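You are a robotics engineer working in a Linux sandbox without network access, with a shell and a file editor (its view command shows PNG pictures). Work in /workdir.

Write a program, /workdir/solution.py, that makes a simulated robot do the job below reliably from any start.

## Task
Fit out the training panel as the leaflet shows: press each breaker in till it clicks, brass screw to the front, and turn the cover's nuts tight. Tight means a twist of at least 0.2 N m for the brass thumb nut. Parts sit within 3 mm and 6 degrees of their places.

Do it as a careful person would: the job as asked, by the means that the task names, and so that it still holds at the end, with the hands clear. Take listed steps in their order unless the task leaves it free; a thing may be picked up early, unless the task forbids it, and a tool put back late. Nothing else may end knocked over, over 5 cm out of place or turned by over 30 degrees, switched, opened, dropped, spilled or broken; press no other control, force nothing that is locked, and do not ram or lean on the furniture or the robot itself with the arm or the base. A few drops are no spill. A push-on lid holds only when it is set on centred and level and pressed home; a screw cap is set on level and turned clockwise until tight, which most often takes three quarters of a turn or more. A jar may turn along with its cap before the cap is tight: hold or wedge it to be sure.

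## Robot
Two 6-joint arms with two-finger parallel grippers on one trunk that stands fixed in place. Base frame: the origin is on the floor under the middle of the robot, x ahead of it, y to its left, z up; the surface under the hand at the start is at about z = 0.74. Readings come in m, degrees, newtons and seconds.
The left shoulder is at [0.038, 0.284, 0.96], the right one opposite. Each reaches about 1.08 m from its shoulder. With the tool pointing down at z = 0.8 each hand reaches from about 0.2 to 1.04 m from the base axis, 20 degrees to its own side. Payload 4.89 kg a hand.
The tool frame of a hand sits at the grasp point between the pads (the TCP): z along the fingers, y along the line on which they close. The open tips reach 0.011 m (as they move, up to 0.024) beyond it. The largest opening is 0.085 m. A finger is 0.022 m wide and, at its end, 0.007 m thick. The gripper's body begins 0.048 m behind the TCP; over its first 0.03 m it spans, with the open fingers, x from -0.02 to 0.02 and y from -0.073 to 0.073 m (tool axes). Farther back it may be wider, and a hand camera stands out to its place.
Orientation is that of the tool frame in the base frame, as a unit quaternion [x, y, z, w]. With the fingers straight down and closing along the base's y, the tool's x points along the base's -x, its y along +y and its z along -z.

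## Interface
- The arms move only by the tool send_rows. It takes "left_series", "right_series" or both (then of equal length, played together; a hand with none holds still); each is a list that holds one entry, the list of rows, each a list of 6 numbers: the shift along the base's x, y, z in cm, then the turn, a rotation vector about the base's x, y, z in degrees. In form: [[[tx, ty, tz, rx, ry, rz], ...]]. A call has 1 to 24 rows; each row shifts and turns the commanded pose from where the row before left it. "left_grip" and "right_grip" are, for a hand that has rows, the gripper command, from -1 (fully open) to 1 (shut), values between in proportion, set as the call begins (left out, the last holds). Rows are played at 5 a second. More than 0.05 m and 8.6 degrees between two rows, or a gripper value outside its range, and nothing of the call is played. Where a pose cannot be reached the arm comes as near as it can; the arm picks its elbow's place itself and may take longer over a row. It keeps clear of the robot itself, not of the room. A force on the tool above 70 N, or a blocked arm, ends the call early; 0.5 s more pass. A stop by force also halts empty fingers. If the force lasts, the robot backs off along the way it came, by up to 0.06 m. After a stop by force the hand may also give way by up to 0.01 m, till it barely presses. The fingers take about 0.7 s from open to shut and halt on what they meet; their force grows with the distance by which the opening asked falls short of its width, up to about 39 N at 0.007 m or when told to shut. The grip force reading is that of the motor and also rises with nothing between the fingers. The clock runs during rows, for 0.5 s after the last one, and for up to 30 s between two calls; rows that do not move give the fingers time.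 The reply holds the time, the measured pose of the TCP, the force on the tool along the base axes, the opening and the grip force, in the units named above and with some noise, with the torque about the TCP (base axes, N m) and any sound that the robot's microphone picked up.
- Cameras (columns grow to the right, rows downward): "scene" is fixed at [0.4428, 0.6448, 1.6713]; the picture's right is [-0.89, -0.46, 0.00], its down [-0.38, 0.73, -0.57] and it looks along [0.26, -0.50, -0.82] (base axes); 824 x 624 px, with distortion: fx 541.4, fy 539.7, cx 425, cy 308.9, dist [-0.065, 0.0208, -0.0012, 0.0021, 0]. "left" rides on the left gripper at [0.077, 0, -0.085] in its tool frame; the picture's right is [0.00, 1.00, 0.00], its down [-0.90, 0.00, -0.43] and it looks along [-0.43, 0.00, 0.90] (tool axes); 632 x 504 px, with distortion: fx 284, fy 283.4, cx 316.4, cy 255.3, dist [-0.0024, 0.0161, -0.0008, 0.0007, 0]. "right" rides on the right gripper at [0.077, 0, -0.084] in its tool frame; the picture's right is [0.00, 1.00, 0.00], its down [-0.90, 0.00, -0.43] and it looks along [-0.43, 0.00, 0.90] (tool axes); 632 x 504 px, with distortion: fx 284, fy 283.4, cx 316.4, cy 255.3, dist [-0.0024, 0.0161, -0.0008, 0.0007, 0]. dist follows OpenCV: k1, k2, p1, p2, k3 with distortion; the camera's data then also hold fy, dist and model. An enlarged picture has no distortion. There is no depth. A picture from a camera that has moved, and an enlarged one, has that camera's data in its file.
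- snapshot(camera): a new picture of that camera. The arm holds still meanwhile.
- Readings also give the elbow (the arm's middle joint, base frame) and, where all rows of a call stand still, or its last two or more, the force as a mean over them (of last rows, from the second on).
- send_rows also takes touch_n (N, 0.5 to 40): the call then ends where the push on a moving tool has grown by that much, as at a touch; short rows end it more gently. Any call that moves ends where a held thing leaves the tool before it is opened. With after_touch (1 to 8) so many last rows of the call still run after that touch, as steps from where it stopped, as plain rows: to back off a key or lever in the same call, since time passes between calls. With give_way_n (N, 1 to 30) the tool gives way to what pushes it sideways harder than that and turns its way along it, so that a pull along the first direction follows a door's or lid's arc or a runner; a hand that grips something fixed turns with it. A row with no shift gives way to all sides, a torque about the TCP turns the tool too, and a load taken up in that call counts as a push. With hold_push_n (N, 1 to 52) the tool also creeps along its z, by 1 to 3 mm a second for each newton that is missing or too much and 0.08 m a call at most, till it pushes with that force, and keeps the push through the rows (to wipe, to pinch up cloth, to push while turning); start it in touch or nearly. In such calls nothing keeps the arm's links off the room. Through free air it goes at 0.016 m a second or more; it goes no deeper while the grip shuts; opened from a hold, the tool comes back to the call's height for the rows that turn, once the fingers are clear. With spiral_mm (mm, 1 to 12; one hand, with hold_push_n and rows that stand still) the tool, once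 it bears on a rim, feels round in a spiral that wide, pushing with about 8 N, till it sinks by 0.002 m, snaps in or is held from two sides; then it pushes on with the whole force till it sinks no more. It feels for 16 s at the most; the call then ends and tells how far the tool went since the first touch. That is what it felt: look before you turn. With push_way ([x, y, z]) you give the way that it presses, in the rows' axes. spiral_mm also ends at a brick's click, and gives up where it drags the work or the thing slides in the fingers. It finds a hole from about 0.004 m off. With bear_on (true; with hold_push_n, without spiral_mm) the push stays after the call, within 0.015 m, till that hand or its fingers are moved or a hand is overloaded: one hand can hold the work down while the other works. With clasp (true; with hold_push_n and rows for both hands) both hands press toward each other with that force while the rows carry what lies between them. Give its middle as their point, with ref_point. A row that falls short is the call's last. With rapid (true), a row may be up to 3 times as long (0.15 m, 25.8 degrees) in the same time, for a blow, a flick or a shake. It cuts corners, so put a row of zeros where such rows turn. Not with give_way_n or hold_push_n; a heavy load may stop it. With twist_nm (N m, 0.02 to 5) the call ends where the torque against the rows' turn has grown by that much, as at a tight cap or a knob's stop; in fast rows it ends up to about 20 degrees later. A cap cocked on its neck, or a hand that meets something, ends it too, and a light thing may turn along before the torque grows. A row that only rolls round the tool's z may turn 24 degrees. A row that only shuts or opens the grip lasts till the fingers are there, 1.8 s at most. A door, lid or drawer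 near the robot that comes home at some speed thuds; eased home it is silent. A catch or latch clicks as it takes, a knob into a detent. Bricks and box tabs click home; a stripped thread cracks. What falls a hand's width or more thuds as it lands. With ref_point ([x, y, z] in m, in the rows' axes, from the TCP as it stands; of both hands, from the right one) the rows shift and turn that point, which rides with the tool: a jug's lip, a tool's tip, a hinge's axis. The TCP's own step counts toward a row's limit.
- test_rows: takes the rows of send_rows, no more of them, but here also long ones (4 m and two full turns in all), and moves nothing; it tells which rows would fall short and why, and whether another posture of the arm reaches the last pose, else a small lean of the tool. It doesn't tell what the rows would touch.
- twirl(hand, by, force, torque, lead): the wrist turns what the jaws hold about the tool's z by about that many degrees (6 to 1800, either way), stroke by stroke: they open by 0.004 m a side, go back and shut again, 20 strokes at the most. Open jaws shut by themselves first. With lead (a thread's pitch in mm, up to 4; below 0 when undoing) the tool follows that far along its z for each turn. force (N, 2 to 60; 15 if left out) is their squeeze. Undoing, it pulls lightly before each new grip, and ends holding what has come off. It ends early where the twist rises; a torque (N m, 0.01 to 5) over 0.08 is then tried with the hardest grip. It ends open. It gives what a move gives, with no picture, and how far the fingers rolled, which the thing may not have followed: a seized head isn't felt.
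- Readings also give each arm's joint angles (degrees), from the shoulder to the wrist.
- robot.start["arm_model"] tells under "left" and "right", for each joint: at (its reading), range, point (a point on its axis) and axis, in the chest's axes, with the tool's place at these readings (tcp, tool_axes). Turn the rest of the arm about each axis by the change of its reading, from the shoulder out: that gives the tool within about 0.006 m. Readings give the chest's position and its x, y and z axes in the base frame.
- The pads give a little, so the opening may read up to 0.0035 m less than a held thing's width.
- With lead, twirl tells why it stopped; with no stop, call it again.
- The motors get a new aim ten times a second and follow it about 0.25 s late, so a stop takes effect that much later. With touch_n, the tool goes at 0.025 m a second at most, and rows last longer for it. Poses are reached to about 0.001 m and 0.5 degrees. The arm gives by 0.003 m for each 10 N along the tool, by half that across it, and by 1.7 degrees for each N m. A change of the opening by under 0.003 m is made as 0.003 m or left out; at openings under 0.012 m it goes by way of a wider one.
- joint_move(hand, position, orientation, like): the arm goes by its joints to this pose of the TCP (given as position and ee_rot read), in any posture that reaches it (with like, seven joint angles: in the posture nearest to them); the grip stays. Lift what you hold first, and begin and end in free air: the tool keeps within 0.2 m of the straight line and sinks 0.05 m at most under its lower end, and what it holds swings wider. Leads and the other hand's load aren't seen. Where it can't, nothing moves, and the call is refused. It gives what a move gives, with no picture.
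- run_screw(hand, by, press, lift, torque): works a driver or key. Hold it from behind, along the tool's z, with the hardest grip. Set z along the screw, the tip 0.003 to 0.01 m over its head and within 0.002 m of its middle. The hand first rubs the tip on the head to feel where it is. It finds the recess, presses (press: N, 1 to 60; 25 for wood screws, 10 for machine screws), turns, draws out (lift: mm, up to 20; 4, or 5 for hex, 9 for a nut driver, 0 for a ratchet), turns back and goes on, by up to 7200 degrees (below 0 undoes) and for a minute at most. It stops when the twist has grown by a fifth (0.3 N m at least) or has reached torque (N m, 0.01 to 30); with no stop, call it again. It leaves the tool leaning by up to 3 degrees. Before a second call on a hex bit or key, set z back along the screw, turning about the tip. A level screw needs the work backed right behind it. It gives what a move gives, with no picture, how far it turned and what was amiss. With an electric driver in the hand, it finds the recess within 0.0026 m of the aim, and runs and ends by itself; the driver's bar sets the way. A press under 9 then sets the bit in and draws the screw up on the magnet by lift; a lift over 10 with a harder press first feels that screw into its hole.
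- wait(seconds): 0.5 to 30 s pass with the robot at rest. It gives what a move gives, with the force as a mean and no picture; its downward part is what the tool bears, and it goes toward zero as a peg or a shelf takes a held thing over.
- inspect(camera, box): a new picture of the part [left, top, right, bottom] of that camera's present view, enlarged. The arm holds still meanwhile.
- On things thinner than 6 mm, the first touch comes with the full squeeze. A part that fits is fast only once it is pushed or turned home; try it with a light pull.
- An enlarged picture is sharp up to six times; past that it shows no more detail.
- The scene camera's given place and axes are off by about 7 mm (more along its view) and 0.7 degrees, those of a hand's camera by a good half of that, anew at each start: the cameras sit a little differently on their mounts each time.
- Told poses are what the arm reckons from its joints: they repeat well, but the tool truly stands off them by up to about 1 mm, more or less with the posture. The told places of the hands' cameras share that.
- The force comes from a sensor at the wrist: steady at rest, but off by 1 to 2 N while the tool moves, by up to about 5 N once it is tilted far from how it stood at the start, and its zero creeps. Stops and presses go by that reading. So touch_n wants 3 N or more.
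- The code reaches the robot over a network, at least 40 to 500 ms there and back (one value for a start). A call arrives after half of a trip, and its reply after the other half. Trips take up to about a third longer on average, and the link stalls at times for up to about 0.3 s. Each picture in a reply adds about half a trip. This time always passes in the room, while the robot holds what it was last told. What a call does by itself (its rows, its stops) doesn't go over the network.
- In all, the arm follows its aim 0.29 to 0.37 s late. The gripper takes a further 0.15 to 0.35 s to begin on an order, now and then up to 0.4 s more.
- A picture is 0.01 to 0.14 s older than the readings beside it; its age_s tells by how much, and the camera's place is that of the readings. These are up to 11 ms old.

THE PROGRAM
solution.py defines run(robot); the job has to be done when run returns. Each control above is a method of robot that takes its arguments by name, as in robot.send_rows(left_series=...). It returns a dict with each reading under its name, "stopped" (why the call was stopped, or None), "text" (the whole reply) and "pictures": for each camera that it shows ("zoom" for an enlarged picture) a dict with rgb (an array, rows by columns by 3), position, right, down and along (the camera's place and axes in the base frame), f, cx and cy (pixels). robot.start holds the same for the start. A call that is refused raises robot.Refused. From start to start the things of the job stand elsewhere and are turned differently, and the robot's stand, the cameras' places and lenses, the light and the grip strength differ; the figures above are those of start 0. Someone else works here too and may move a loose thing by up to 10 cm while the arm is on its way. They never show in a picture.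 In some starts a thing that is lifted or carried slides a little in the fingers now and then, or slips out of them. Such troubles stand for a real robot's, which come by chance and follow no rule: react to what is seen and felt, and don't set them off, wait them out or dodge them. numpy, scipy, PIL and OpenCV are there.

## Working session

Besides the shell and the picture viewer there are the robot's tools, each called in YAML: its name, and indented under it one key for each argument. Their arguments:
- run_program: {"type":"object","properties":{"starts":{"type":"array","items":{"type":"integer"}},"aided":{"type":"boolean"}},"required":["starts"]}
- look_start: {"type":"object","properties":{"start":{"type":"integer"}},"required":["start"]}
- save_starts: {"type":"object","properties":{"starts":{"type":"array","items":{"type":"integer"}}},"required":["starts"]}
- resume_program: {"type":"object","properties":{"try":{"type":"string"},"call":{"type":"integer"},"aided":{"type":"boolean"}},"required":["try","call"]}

Start 0 reads:
clock: 0.0
left_position: [0.5208, 0.2093, 1.0573]
left_ee_rot: [0.0, 1.0, 0.001, 0.0]
left_contact_force: [0.0, 0.0, 0.0]
left_torque: [0.0, 0.0, 0.0]
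left_opening: 0.0851
left_gripper_force: 0.0
left_joint angles: [9.3, 0.9, 0.0, 101.7, 102.5, 90.1, 9.4]
left_elbow: [0.0649, 0.4118, 1.385]
right_position: [0.6371, -0.2806, 1.0787]
right_ee_rot: [0.0, 1.0, 0.0, 0.0]
right_contact_force: [0.0, 0.0, 0.0]
right_torque: [0.0, 0.0, 0.0]
right_opening: 0.0851
right_gripper_force: 0.1
right_joint angles: [0.5, 12.2, 0.0, 85.8, 98.1, 90.0, 0.5]
right_elbow: [0.1501, -0.4122, 1.375]
chest position: [-0.0001, 0.0, 0.96]
chest axes: [[1.0, 0.0, 0.0], [0.0, 1.0, 0.0], [0.0, 0.0, 1.0]]
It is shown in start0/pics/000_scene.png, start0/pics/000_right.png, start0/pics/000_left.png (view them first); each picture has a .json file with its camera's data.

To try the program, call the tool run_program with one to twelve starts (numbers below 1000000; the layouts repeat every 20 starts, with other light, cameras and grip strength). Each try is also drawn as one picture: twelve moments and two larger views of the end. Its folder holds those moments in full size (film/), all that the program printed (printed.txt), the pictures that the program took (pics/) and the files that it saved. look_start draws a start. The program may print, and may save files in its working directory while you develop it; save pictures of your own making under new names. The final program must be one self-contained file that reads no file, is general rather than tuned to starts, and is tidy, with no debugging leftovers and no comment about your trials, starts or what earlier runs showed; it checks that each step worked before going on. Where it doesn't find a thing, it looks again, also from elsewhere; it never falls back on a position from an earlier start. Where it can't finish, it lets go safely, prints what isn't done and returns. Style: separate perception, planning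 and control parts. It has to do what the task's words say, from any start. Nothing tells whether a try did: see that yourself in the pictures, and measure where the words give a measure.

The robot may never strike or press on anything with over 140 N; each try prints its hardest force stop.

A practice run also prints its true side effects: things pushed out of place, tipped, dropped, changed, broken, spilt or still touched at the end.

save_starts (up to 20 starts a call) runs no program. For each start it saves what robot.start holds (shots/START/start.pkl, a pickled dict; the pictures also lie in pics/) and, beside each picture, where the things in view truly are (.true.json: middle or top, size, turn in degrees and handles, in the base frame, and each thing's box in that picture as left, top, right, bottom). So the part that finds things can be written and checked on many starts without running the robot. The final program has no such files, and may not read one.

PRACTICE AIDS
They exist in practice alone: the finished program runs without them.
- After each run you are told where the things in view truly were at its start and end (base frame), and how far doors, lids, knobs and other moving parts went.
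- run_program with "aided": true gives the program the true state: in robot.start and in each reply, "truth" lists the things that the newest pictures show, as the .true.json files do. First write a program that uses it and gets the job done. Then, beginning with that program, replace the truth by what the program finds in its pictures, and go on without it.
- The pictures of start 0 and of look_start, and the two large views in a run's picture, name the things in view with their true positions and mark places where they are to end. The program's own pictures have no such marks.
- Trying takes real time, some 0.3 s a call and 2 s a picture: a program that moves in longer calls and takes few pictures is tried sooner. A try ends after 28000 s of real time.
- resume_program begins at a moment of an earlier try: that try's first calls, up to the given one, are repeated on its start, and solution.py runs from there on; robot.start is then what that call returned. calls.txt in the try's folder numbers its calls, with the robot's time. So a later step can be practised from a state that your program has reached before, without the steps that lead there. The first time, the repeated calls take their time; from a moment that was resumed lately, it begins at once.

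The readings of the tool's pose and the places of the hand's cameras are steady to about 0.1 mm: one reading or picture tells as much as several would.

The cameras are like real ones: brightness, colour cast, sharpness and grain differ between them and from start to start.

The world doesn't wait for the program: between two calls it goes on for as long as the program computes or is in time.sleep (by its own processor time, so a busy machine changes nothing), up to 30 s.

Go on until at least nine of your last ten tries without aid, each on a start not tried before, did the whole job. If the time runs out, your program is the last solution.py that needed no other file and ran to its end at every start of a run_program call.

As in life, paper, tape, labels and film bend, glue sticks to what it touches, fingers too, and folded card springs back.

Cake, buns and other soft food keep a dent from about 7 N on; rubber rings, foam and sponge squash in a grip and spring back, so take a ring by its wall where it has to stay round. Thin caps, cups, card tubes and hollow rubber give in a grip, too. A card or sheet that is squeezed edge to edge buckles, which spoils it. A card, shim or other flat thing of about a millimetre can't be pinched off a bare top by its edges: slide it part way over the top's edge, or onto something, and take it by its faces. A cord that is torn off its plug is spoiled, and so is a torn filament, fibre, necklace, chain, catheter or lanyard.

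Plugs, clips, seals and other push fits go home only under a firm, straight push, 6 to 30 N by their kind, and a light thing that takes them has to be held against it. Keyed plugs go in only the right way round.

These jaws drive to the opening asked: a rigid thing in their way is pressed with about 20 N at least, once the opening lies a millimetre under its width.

```bash
cd /workdir; ls -laR . | head -50; cat start0/pics/*.json; nproc; free -g; python3 -c "import cv2, numpy, scipy; print(cv2.__version__, numpy.__version__, scipy.__version__)"
```

```text
.:
total 16
drwxr-xr-x  4 agent agent 4096 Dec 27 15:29 .
drwxr-xr-x 22 root  root  4096 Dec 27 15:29 ..
drwxr-xr-x  2 agent agent 4096 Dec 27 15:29 pics
drwxr-xr-x  3 agent agent 4096 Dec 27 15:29 start0

./pics:
total 8
drwxr-xr-x 2 agent agent 4096 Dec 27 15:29 .
drwxr-xr-x 4 agent agent 4096 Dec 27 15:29 ..

./start0:
total 12
drwxr-xr-x 3 agent agent 4096 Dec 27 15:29 .
drwxr-xr-x 4 agent agent 4096 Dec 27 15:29 ..
drwxr-xr-x 2 agent agent 4096 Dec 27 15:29 pics

./start0/pics:
total 1452
drwxr-xr-x 2 agent agent   4096 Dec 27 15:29 .
drwxr-xr-x 3 agent agent   4096 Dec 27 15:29 ..
-rw-r--r-- 1 agent agent    272 Jan  1  1970 000_left.json
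-rw-r--r-- 1 agent agent 369274 Jan  1  1970 000_left.png
-rw-r--r-- 1 agent agent    276 Jan  1  1970 000_right.json
-rw-r--r-- 1 agent agent 452389 Jan  1  1970 000_right.png
-rw-r--r-- 1 agent agent    276 Jan  1  1970 000_scene.json
-rw-r--r-- 1 agent agent 638440 Jan  1  1970 000_scene.png
{"position": [0.4446, 0.2088, 1.1416], "right": [-0.0021, 1.0, 0.002], "down": [0.9032, 0.001, 0.4291], "along": [0.4291, 0.0027, -0.9032], "f": 284.0, "cx": 316.4, "cy": 255.3, "fy": 283.4, "dist": [-0.0024, 0.0161, -0.0008, 0.0007, 0], "model": "radial", "age_s": 0.023}{"position": [0.5594, -0.2807, 1.1626], "right": [-0.0012, 1.0, -0.0004], "down": [0.9027, 0.0013, 0.4303], "along": [0.4303, 0.0002, -0.9027], "f": 284.0, "cx": 316.4, "cy": 255.3, "fy": 283.4, "dist": [-0.0024, 0.0161, -0.0008, 0.0007, 0], "model": "radial", "age_s": 0.026}{"position": [0.4428, 0.6448, 1.6713], "right": [-0.8855, -0.4646, 0.0], "down": [-0.3822, 0.7285, -0.5685], "along": [0.2641, -0.5034, -0.8227], "f": 541.4, "cx": 425.0, "cy": 308.9, "fy": 539.7, "dist": [-0.065, 0.0208, -0.0012, 0.0021, 0], "model": "radial", "age_s": 0.03}2
               total        used        free      shared  buff/cache   available
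Mem:               3           0           3           0           0           3
Swap:              0           0           0
4.12.0 2.3.5 1.16.1
```

View /workdir/start0/pics/000_scene.png

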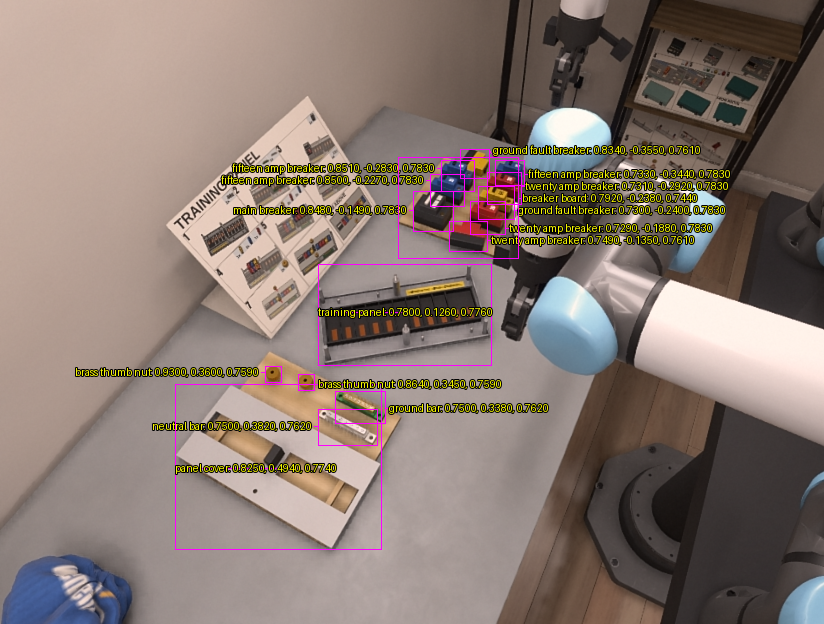

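View /workdir/start0/pics/000_right.png

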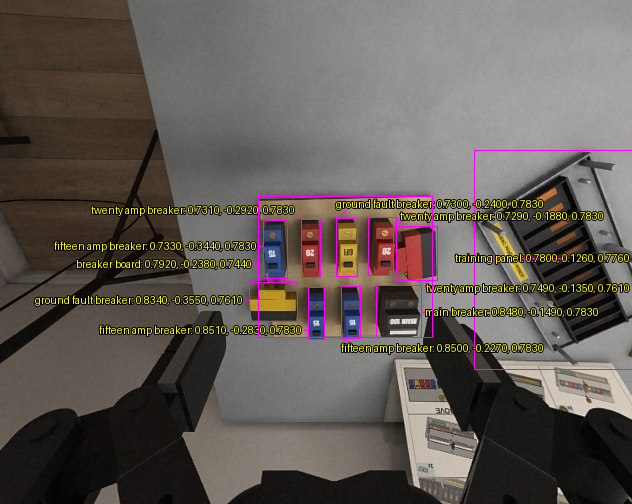

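View /workdir/start0/pics/000_left.png

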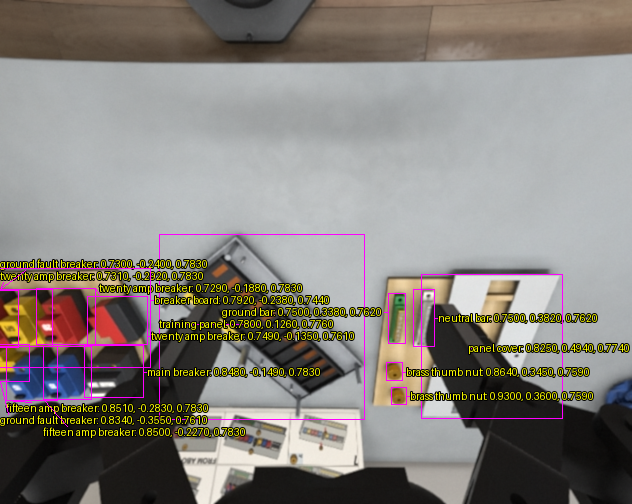

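save_starts:
  starts: [0,1,2,3,4,5,6,7,8,9,10,11,12,13,14,15,16,17,18,19]

```text
shots/0: start.pkl, pics/000_scene.true.json, pics/000_right.true.json, pics/000_left.true.json
shots/1: start.pkl, pics/000_scene.true.json, pics/000_right.true.json, pics/000_left.true.json
shots/2: start.pkl, pics/000_scene.true.json, pics/000_right.true.json, pics/000_left.true.json
shots/3: start.pkl, pics/000_scene.true.json, pics/000_right.true.json, pics/000_left.true.json
shots/4: start.pkl, pics/000_scene.true.json, pics/000_right.true.json, pics/000_left.true.json
shots/5: start.pkl, pics/000_scene.true.json, pics/000_right.true.json, pics/000_left.true.json
shots/6: start.pkl, pics/000_scene.true.json, pics/000_right.true.json, pics/000_left.true.json
shots/7: start.pkl, pics/000_scene.true.json, pics/000_right.true.json, pics/000_left.true.json
shots/8: start.pkl, pics/000_scene.true.json, pics/000_right.true.json, pics/000_left.true.json
shots/9: start.pkl, pics/000_scene.true.json, pics/000_right.true.json, pics/000_left.true.json
shots/10: start.pkl, pics/000_scene.true.json, pics/000_right.true.json, pics/000_left.true.json
shots/11: start.pkl, pics/000_scene.true.json, pics/000_right.true.json, pics/000_left.true.json
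shots/12: start.pkl, pics/000_scene.true.json, pics/000_right.true.json, pics/000_left.true.json
shots/13: start.pkl, pics/000_scene.true.json, pics/000_right.true.json, pics/000_left.true.json
shots/14: start.pkl, pics/000_scene.true.json, pics/000_right.true.json, pics/000_left.true.json
shots/15: start.pkl, pics/000_scene.true.json, pics/000_right.true.json, pics/000_left.true.json
shots/16: start.pkl, pics/000_scene.true.json, pics/000_right.true.json, pics/000_left.true.json
shots/17: start.pkl, pics/000_scene.true.json, pics/000_right.true.json, pics/000_left.true.json
shots/18: start.pkl, pics/000_scene.true.json, pics/000_right.true.json, pics/000_left.true.json
shots/19: start.pkl, pics/000_scene.true.json, pics/000_right.true.json, pics/000_left.true.json
```

```bash
cd /workdir; ls -la shots/0 shots/0/pics; cat shots/0/pics/000_scene.true.json; python3 -c "
import pickle
d=pickle.load(open('shots/0/start.pkl','rb'))
for k,v in d.items():
    if k=='pictures':
        for c,p in v.items(): print(c,{a:(b if a!='rgb' else b.shape) for a,b in p.items()})
    else: print(k,':',v)
"
```

```text
shots/0:
total 3392
drwxr-xr-x  3 agent agent    4096 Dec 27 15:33 .
drwxr-xr-x 22 agent agent    4096 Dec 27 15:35 ..
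drwxr-xr-x  2 agent agent    4096 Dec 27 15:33 pics
-rw-r--r--  1 agent agent 3458666 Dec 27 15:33 start.pkl

shots/0/pics:
total 1464
drwxr-xr-x 2 agent agent   4096 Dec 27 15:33 .
drwxr-xr-x 3 agent agent   4096 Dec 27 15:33 ..
-rw-r--r-- 1 agent agent    272 Jan  1  1970 000_left.json
-rw-r--r-- 1 agent agent 360741 Jan  1  1970 000_left.png
-rw-r--r-- 1 agent agent   2820 Jan  1  1970 000_left.true.json
-rw-r--r-- 1 agent agent    276 Jan  1  1970 000_right.json
-rw-r--r-- 1 agent agent 457017 Jan  1  1970 000_right.png
-rw-r--r-- 1 agent agent   2717 Jan  1  1970 000_right.true.json
-rw-r--r-- 1 agent agent    276 Jan  1  1970 000_scene.json
-rw-r--r-- 1 agent agent 640861 Jan  1  1970 000_scene.png
-rw-r--r-- 1 agent agent   2862 Jan  1  1970 000_scene.true.json
{"time_s": 0.0, "things": [{"name": "training panel", "centre": [0.78, 0.126, 0.776], "size": [0.332, 0.16, 0.073], "yaw": 38.0, "tilt": 0, "foot_top_z": [0.74, 0.813], "box": [318, 264, 491, 365]}, {"name": "neutral bar", "centre": [0.75, 0.382, 0.762], "size": [0.114, 0.016, 0.026], "yaw": 0.0, "tilt": 0, "foot_top_z": [0.749, 0.775], "box": [318, 409, 377, 445]}, {"name": "ground bar", "centre": [0.75, 0.338, 0.762], "size": [0.098, 0.016, 0.026], "yaw": 0.0, "tilt": 0, "foot_top_z": [0.749, 0.775], "box": [335, 391, 385, 423]}, {"name": "panel cover", "centre": [0.825, 0.494, 0.774], "size": [0.328, 0.156, 0.033], "yaw": 0.0, "tilt": 0, "foot_top_z": [0.758, 0.791], "box": [175, 384, 381, 549]}, {"name": "main breaker", "centre": [0.848, -0.149, 0.783], "size": [0.053, 0.076, 0.068], "yaw": -89.0, "tilt": 0, "foot_top_z": [0.749, 0.817], "box": [413, 191, 453, 231]}, {"name": "twenty amp breaker", "centre": [0.729, -0.188, 0.783], "size": [0.025, 0.076, 0.068], "yaw": -89.0, "tilt": 0, "foot_top_z": [0.749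, 0.817], "box": [470, 201, 505, 234]}, {"name": "fifteen amp breaker", "centre": [0.851, -0.283, 0.783], "size": [0.025, 0.076, 0.068], "yaw": -89.0, "tilt": 0, "foot_top_z": [0.749, 0.817], "box": [441, 160, 474, 191]}, {"name": "ground fault breaker", "centre": [0.834, -0.355, 0.761], "size": [0.025, 0.076, 0.068], "yaw": -134.0, "tilt": 90, "foot_top_z": [0.749, 0.774], "box": [460, 149, 489, 178]}, {"name": "fifteen amp breaker", "centre": [0.85, -0.227, 0.783], "size": [0.025, 0.076, 0.068], "yaw": -89.0, "tilt": 0, "foot_top_z": [0.749, 0.817], "box": [430, 174, 464, 206]}, {"name": "twenty amp breaker", "centre": [0.731, -0.292, 0.783], "size": [0.025, 0.076, 0.068], "yaw": -89.0, "tilt": 0, "foot_top_z": [0.749, 0.817], "box": [487, 172, 521, 204]}, {"name": "twenty amp breaker", "centre": [0.749, -0.135, 0.761], "size": [0.025, 0.076, 0.068], "yaw": -81.0, "tilt": 90, "foot_top_z": [0.749, 0.774], "box": [449, 221, 487, 251]}, {"name": "ground fault breaker", "centre": [0.73, -0.24, 0.783], "size": [0.025, 0.076, 0.068], "yaw": -89.0, "tilt": 0, "foot_top_z": [0.749, 0.817], "box": [478, 186, 514, 219]}, {"name": "fifteen amp breaker", "centre": [0.733, -0.344, 0.783], "size": [0.025, 0.076, 0.068], "yaw": -89.0, "tilt": 0, "foot_top_z": [0.749, 0.817], "box": [495, 160, 524, 185]}, {"name": "brass thumb nut", "centre": [0.864, 0.345, 0.759], "size": [0.026, 0.026, 0.021], "yaw": 11.0, "tilt": 0, "foot_top_z": [0.749, 0.77], "box": [298, 374, 314, 390]}, {"name": "brass thumb nut", "centre": [0.93, 0.36, 0.759], "size": [0.026, 0.026, 0.021], "yaw": -90.0, "tilt": 0, "foot_top_z": [0.749, 0.77], "box": [265, 366, 281, 382]}, {"name": "breaker board", "centre": [0.792, -0.238, 0.744], "size": [0.256, 0.26, 0.009], "yaw": -89.0, "tilt": 0, "foot_top_z": [0.74, 0.749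], "box": [398, 157, 518, 258]}]}stopped : None
text : clock: 0.0
left_position: [0.5208, 0.2093, 1.0573]
left_ee_rot: [0.0, 1.0, 0.001, 0.0]
left_contact_force: [0.0, 0.0, 0.0]
left_torque: [0.0, 0.0, 0.0]
left_opening: 0.0851
left_gripper_force: 0.0
left_joint angles: [9.3, 0.9, 0.0, 101.7, 102.5, 90.1, 9.4]
left_elbow: [0.0649, 0.4118, 1.385]
right_position: [0.6371, -0.2806, 1.0787]
right_ee_rot: [0.0, 1.0, 0.0, 0.0]
right_contact_force: [0.0, 0.0, 0.0]
right_torque: [0.0, 0.0, 0.0]
right_opening: 0.0851
right_gripper_force: 0.1
right_joint angles: [0.5, 12.2, 0.0, 85.8, 98.1, 90.0, 0.5]
right_elbow: [0.1501, -0.4122, 1.375]
chest position: [-0.0001, 0.0, 0.96]
chest axes: [[1.0, 0.0, 0.0], [0.0, 1.0, 0.0], [0.0, 0.0, 1.0]]
clock : 0.0
left_position : [0.5208, 0.2093, 1.0573]
left_ee_rot : [0.0, 1.0, 0.001, 0.0]
left_contact_force : [0.0, 0.0, 0.0]
left_torque : [0.0, 0.0, 0.0]
left_opening : 0.0851
left_gripper_force : 0.0
left_joint angles : [9.3, 0.9, 0.0, 101.7, 102.5, 90.1, 9.4]
left_elbow : [0.0649, 0.4118, 1.385]
right_position : [0.6371, -0.2806, 1.0787]
right_ee_rot : [0.0, 1.0, 0.0, 0.0]
right_contact_force : [0.0, 0.0, 0.0]
right_torque : [0.0, 0.0, 0.0]
right_opening : 0.0851
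right_gripper_force : 0.1
right_joint angles : [0.5, 12.2, 0.0, 85.8, 98.1, 90.0, 0.5]
right_elbow : [0.1501, -0.4122, 1.375]
chest position : [-0.0001, 0.0, 0.96]
chest axes : [[1.0, 0.0, 0.0], [0.0, 1.0, 0.0], [0.0, 0.0, 1.0]]
scene {'position': array([0.4428, 0.6448, 1.6713]), 'right': array([-0.8855, -0.4646,  0.    ]), 'down': array([-0.3822,  0.7285, -0.5685]), 'along': array([ 0.2641, -0.5034, -0.8227]), 'f': 541.4, 'cx': 425.0, 'cy': 308.9, 'fy': 539.7, 'dist': array([-0.065 ,  0.0208, -0.0012,  0.0021,  0.    ]), 'model': 'radial', 'age_s': 0.03, 'rgb': (624, 824, 3)}
right {'position': array([ 0.5594, -0.2807,  1.1626]), 'right': array([-1.2e-03,  1.0e+00, -4.0e-04]), 'down': array([0.9027, 0.0013, 0.4303]), 'along': array([ 4.303e-01,  2.000e-04, -9.027e-01]), 'f': 284.0, 'cx': 316.4, 'cy': 255.3, 'fy': 283.4, 'dist': array([-0.0024,  0.0161, -0.0008,  0.0007,  0.    ]), 'model': 'radial', 'age_s': 0.026, 'rgb': (504, 632, 3)}
left {'position': array([0.4446, 0.2088, 1.1416]), 'right': array([-0.0021,  1.    ,  0.002 ]), 'down': array([0.9032, 0.001 , 0.4291]), 'along': array([ 0.4291,  0.0027, -0.9032]), 'f': 284.0, 'cx': 316.4, 'cy': 255.3, 'fy': 283.4, 'dist': array([-0.0024,  0.0161, -0.0008,  0.0007,  0.    ]), 'model': 'radial', 'age_s': 0.023, 'rgb': (504, 632, 3)}
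arm_model : {'left': {'at': [9.32, 0.89, 0.0, 101.71, 102.53, 90.14, 9.35], 'range': [[-170.0, 170.0], [-95.0, 112.0], [0.0, 0.0], [2.0, 164.0], [-66.0, 273.0], [-170.0, 170.0], [-175.0, 175.0]], 'point': [[0.06, 0.42, 0.0], [0.0377, 0.2838, 0.0], [0.0377, 0.2838, 0.0], [0.0654, 0.412, 0.4249], [0.4429, 0.3501, 0.3394], [0.4223, 0.2247, 0.3394], [0.5209, 0.2088, 0.2393]], 'axis': [[0.0, 0.0, -1.0], [0.1619, 0.9868, 0.0], [0.0, 0.0, 0.0], [0.1619, 0.9868, 0.0], [-0.1619, -0.9868, 0.0], [0.9868, -0.1619, -0.0012], [0.0008, -0.0025, 1.0]], 'slides': [False, False, False, False, False, False, False], 'tcp': [0.5208, 0.2092, 0.0973], 'tool_axes': [[-1.0, -0.0006, 0.0008], [-0.0006, 1.0, 0.0025], [-0.0008, 0.0025, -1.0]]}, 'right': {'at': [0.54, 12.24, 0.0, 85.79, 98.06, 89.97, 0.55], 'range': [[-170.0, 170.0], [-95.0, 112.0], [0.0, 0.0], [2.0, 164.0], [-66.0, 273.0], [-170.0, 170.0], [-175.0, 175.0]], 'point': [[0.06, -0.42, 0.0], [0.0587, -0.282, 0.0], [0.0587, -0.282, 0.0], [0.15, -0.4122, 0.4153], [0.5382, -0.4085, 0.3606], [0.537, -0.2815, 0.3606], [0.637, -0.2806, 0.2607]], 'axis': [[0.0, 0.0, 1.0], [-0.0093, 1.0, 0.0], [0.0, 0.0, 0.0], [-0.0093, 1.0, 0.0], [0.0093, -1.0, 0.0], [-1.0, -0.0093, -0.0006], [0.0006, 0.0005, -1.0]], 'slides': [False, False, False, False, False, False, False], 'tcp': [0.6371, -0.2805, 0.1186], 'tool_axes': [[-1.0, 0.0003, -0.0006], [0.0003, 1.0, 0.0005], [0.0006, 0.0005, -1.0]]}}
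```

View /workdir/shots/0/pics/000_scene.png

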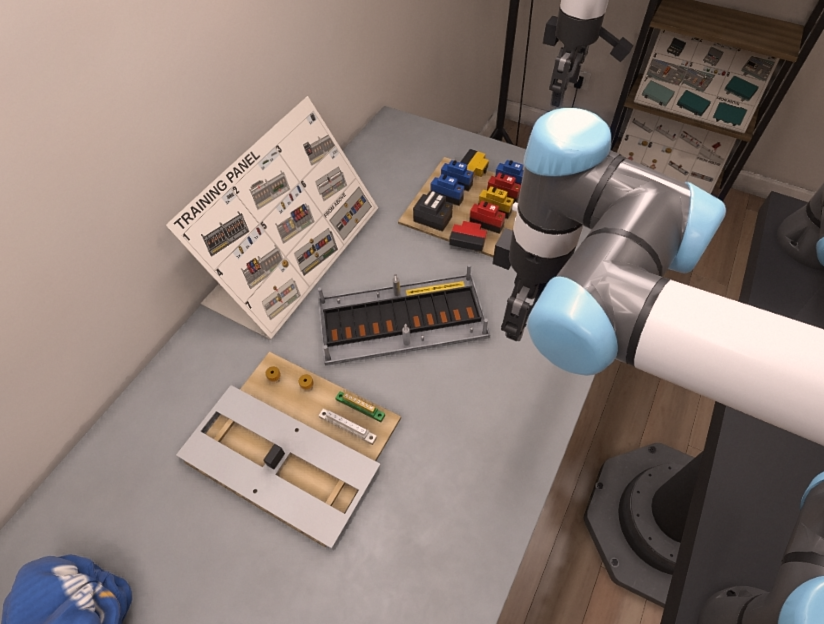

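```bash
cd /workdir; mkdir -p w; cat > w/mont.py <<'E'
import cv2, numpy as np, sys
def mont(files, cols, out, scale=1.0, labels=None):
    ims=[cv2.imread(f) if isinstance(f,str) else f for f in files]
    h=max(i.shape[0] for i in ims); w=max(i.shape[1] for i in ims)
    rows=(len(ims)+cols-1)//cols
    M=np.zeros((rows*h,cols*w,3),np.uint8)
    for k,i in enumerate(ims):
        i=i.copy()
        if labels: cv2.putText(i,str(labels[k]),(5,25),cv2.FONT_HERSHEY_SIMPLEX,0.8,(0,255,255),2)
        M[(k//cols)*h:(k//cols)*h+i.shape[0],(k%cols)*w:(k%cols)*w+i.shape[1]]=i
    if scale!=1: M=cv2.resize(M,None,fx=scale,fy=scale,interpolation=cv2.INTER_AREA if scale<1 else cv2.INTER_CUBIC)
    cv2.imwrite(out,M)
E
cd w; python3 -c "
from mont import *
for a in range(0,20,4):
    r=list(range(a,a+4))
    mont([f'../shots/{i}/pics/000_scene.png' for i in r],2,f'scene_{a}.png',labels=r)
"
cd ..; python3 -c "
import json
for i in range(20):
    th={}
    for c in ['scene','left','right']:
        for t in json.load(open(f'shots/{i}/pics/000_{c}.true.json'))['things']:
            th[(t['name'],tuple(t['centre']))]=t
    print('---',i)
    for t in th.values():
        print('  ',t['name'][:14].ljust(14),t['centre'],t['size'],t['yaw'],t['tilt'],t['foot_top_z'][0], {k:v for k,v in t.items() if k not in ('name','centre','size','yaw','tilt','foot_top_z','box')} or '')
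" > w/layouts.txt; head -90 w/layouts.txt
```

```text
--- 0
   training panel [0.78, 0.126, 0.776] [0.332, 0.16, 0.073] 38.0 0 0.74 
   neutral bar    [0.75, 0.382, 0.762] [0.114, 0.016, 0.026] 0.0 0 0.749 
   ground bar     [0.75, 0.338, 0.762] [0.098, 0.016, 0.026] 0.0 0 0.749 
   panel cover    [0.825, 0.494, 0.774] [0.328, 0.156, 0.033] 0.0 0 0.758 
   main breaker   [0.848, -0.149, 0.783] [0.053, 0.076, 0.068] -89.0 0 0.749 
   twenty amp bre [0.729, -0.188, 0.783] [0.025, 0.076, 0.068] -89.0 0 0.749 
   fifteen amp br [0.851, -0.283, 0.783] [0.025, 0.076, 0.068] -89.0 0 0.749 
   ground fault b [0.834, -0.355, 0.761] [0.025, 0.076, 0.068] -134.0 90 0.749 
   fifteen amp br [0.85, -0.227, 0.783] [0.025, 0.076, 0.068] -89.0 0 0.749 
   twenty amp bre [0.731, -0.292, 0.783] [0.025, 0.076, 0.068] -89.0 0 0.749 
   twenty amp bre [0.749, -0.135, 0.761] [0.025, 0.076, 0.068] -81.0 90 0.749 
   ground fault b [0.73, -0.24, 0.783] [0.025, 0.076, 0.068] -89.0 0 0.749 
   fifteen amp br [0.733, -0.344, 0.783] [0.025, 0.076, 0.068] -89.0 0 0.749 
   brass thumb nu [0.864, 0.345, 0.759] [0.026, 0.026, 0.021] 11.0 0 0.749 
   brass thumb nu [0.93, 0.36, 0.759] [0.026, 0.026, 0.021] -90.0 0 0.749 
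   breaker board  [0.792, -0.238, 0.744] [0.256, 0.26, 0.009] -89.0 0 0.74 
--- 1
   training panel [0.684, 0.116, 0.776] [0.332, 0.16, 0.073] -83.0 0 0.74 
   neutral bar    [0.65, 0.382, 0.762] [0.114, 0.016, 0.026] 0.0 0 0.749 
   ground bar     [0.65, 0.338, 0.762] [0.098, 0.016, 0.026] 0.0 0 0.749 
   panel cover    [0.725, 0.494, 0.774] [0.328, 0.156, 0.033] 0.0 0 0.758 
   main breaker   [0.753, -0.118, 0.783] [0.053, 0.076, 0.068] -90.0 0 0.749 
   twenty amp bre [0.633, -0.154, 0.783] [0.025, 0.076, 0.068] -90.0 0 0.749 
   fifteen amp br [0.743, -0.258, 0.761] [0.025, 0.076, 0.068] -97.0 90 0.749 
   ground fault b [0.753, -0.308, 0.783] [0.025, 0.076, 0.068] -90.0 0 0.749 
   fifteen amp br [0.753, -0.196, 0.783] [0.025, 0.076, 0.068] -90.0 0 0.749 
   twenty amp bre [0.633, -0.258, 0.783] [0.025, 0.076, 0.068] -90.0 0 0.749 
   twenty amp bre [0.633, -0.102, 0.783] [0.025, 0.076, 0.068] -90.0 0 0.749 
   ground fault b [0.633, -0.206, 0.783] [0.025, 0.076, 0.068] -90.0 0 0.749 
   fifteen amp br [0.642, -0.317, 0.761] [0.025, 0.076, 0.068] -93.0 90 0.749 
   brass thumb nu [0.76, 0.36, 0.759] [0.026, 0.026, 0.021] -90.0 0 0.749 
   brass thumb nu [0.841, 0.365, 0.759] [0.026, 0.026, 0.021] 115.0 0 0.749 
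   breaker board  [0.695, -0.206, 0.744] [0.256, 0.26, 0.009] -90.0 0 0.74 
--- 2
   training panel [0.618, 0.06, 0.776] [0.332, 0.16, 0.073] -91.0 0 0.74 
   neutral bar    [0.6, 0.332, 0.762] [0.114, 0.016, 0.026] 0.0 0 0.749 
   ground bar     [0.6, 0.288, 0.762] [0.098, 0.016, 0.026] 0.0 0 0.749 
   panel cover    [0.675, 0.444, 0.774] [0.328, 0.156, 0.033] 0.0 0 0.758 
   main breaker   [0.707, -0.19, 0.783] [0.053, 0.076, 0.068] -90.0 0 0.749 
   twenty amp bre [0.587, -0.227, 0.783] [0.025, 0.076, 0.068] -90.0 0 0.749 
   fifteen amp br [0.708, -0.324, 0.783] [0.025, 0.076, 0.068] -90.0 0 0.749 
   ground fault b [0.708, -0.38, 0.783] [0.025, 0.076, 0.068] -90.0 0 0.749 
   fifteen amp br [0.707, -0.268, 0.783] [0.025, 0.076, 0.068] -90.0 0 0.749 
   twenty amp bre [0.588, -0.331, 0.783] [0.025, 0.076, 0.068] -90.0 0 0.749 
   twenty amp bre [0.587, -0.175, 0.783] [0.025, 0.076, 0.068] -90.0 0 0.749 
   ground fault b [0.588, -0.279, 0.783] [0.025, 0.076, 0.068] -90.0 0 0.749 
   fifteen amp br [0.605, -0.389, 0.761] [0.025, 0.076, 0.068] 179.0 90 0.749 
   brass thumb nu [0.693, 0.295, 0.759] [0.026, 0.026, 0.021] 123.0 0 0.749 
   brass thumb nu [0.78, 0.31, 0.759] [0.026, 0.026, 0.021] -90.0 0 0.749 
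   breaker board  [0.65, -0.278, 0.744] [0.256, 0.26, 0.009] -90.0 0 0.74 
--- 3
   training panel [0.625, 0.07, 0.776] [0.332, 0.16, 0.073] -90.0 0 0.74 
   neutral bar    [0.598, 0.329, 0.762] [0.114, 0.016, 0.026] 2.0 0 0.749 
   ground bar     [0.56, 0.265, 0.762] [0.098, 0.016, 0.026] 7.0 0 0.749 
   panel cover    [0.668, 0.444, 0.774] [0.328, 0.156, 0.033] 2.0 0 0.758 
   main breaker   [0.691, -0.199, 0.775] [0.053, 0.076, 0.068] 152.0 90 0.749 
   twenty amp bre [0.57, -0.262, 0.783] [0.025, 0.076, 0.068] -79.0 0 0.749 
   fifteen amp br [0.706, -0.336, 0.783] [0.025, 0.076, 0.068] -79.0 0 0.749 
   ground fault b [0.707, -0.397, 0.761] [0.025, 0.076, 0.068] 152.0 90 0.749 
   fifteen amp br [0.696, -0.281, 0.783] [0.025, 0.076, 0.068] -79.0 0 0.749 
   twenty amp bre [0.589, -0.364, 0.783] [0.025, 0.076, 0.068] -79.0 0 0.749 
   twenty amp bre [0.56, -0.211, 0.783] [0.025, 0.076, 0.068] -79.0 0 0.749 
   ground fault b [0.58, -0.313, 0.783] [0.025, 0.076, 0.068] -79.0 0 0.749 
   fifteen amp br [0.599, -0.416, 0.783] [0.025, 0.076, 0.068] -79.0 0 0.749 
   brass thumb nu [0.708, 0.311, 0.759] [0.026, 0.026, 0.021] -88.0 0 0.749 
   brass thumb nu [0.767, 0.309, 0.759] [0.026, 0.026, 0.021] -28.0 0 0.749 
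   panel leaflet  [0.938, 0.055, 0.873] [0.42, 0.193, 0.265] -90.0 0 0.74 
--- 4
   training panel [0.67, -0.008, 0.776] [0.332, 0.16, 0.073] -8.0 0 0.74 
   neutral bar    [0.534, 0.234, 0.753] [0.114, 0.016, 0.026] -65.0 0 0.74 
   ground bar     [0.651, 0.201, 0.758] [0.098, 0.016, 0.026] 161.0 14 0.74 
   panel cover    [0.725, 0.394, 0.774] [0.328, 0.156, 0.033] 0.0 0 0.758 
   main breaker   [0.752, -0.25, 0.783] [0.053, 0.076, 0.068] -93.0 0 0.749 
   twenty amp bre [0.63, -0.279, 0.783] [0.025, 0.076, 0.068] -93.0 0 0.749 
   fifteen amp br [0.744, -0.384, 0.783] [0.025, 0.076, 0.068] -93.0 0 0.749 
   ground fault b [0.741, -0.44, 0.783] [0.025, 0.076, 0.068] -93.0 0 0.749 
   fifteen amp br [0.747, -0.328, 0.783] [0.025, 0.076, 0.068] -93.0 0 0.749 
   twenty amp bre [0.624, -0.383, 0.783] [0.025, 0.076, 0.068] -93.0 0 0.749 
   twenty amp bre [0.633, -0.227, 0.783] [0.025, 0.076, 0.068] -93.0 0 0.749 
   ground fault b [0.627, -0.331, 0.783] [0.025, 0.076, 0.068] -93.0 0 0.749 
   fifteen amp br [0.621, -0.435, 0.783] [0.025, 0.076, 0.068] -93.0 0 0.749 
   brass thumb nu [0.76, 0.26, 0.759] [0.026, 0.026, 0.021] -90.0 0 0.749 
   brass thumb nu [0.83, 0.26, 0.759] [0.026, 0.026, 0.021] -90.0 0 0.749 
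   breaker board  [0.689, -0.334, 0.744] [0.256, 0.26, 0.009] -93.0 0 0.74 
--- 5
   training panel [0.563, -0.03, 0.776] [0.332, 0.16, 0.073] 161.0 0 0.74 
   neutral bar    [0.545, 0.278, 0.762] [0.114, 0.016, 0.026] 1.0 0 0.749 
   ground bar     [0.423, 0.204, 0.753] [0.098, 0.016, 0.026] -7.0 0 0.74 
   panel cover    [0.618, 0.391, 0.774] [0.328, 0.156, 0.033] 1.0 0 0.758 
```

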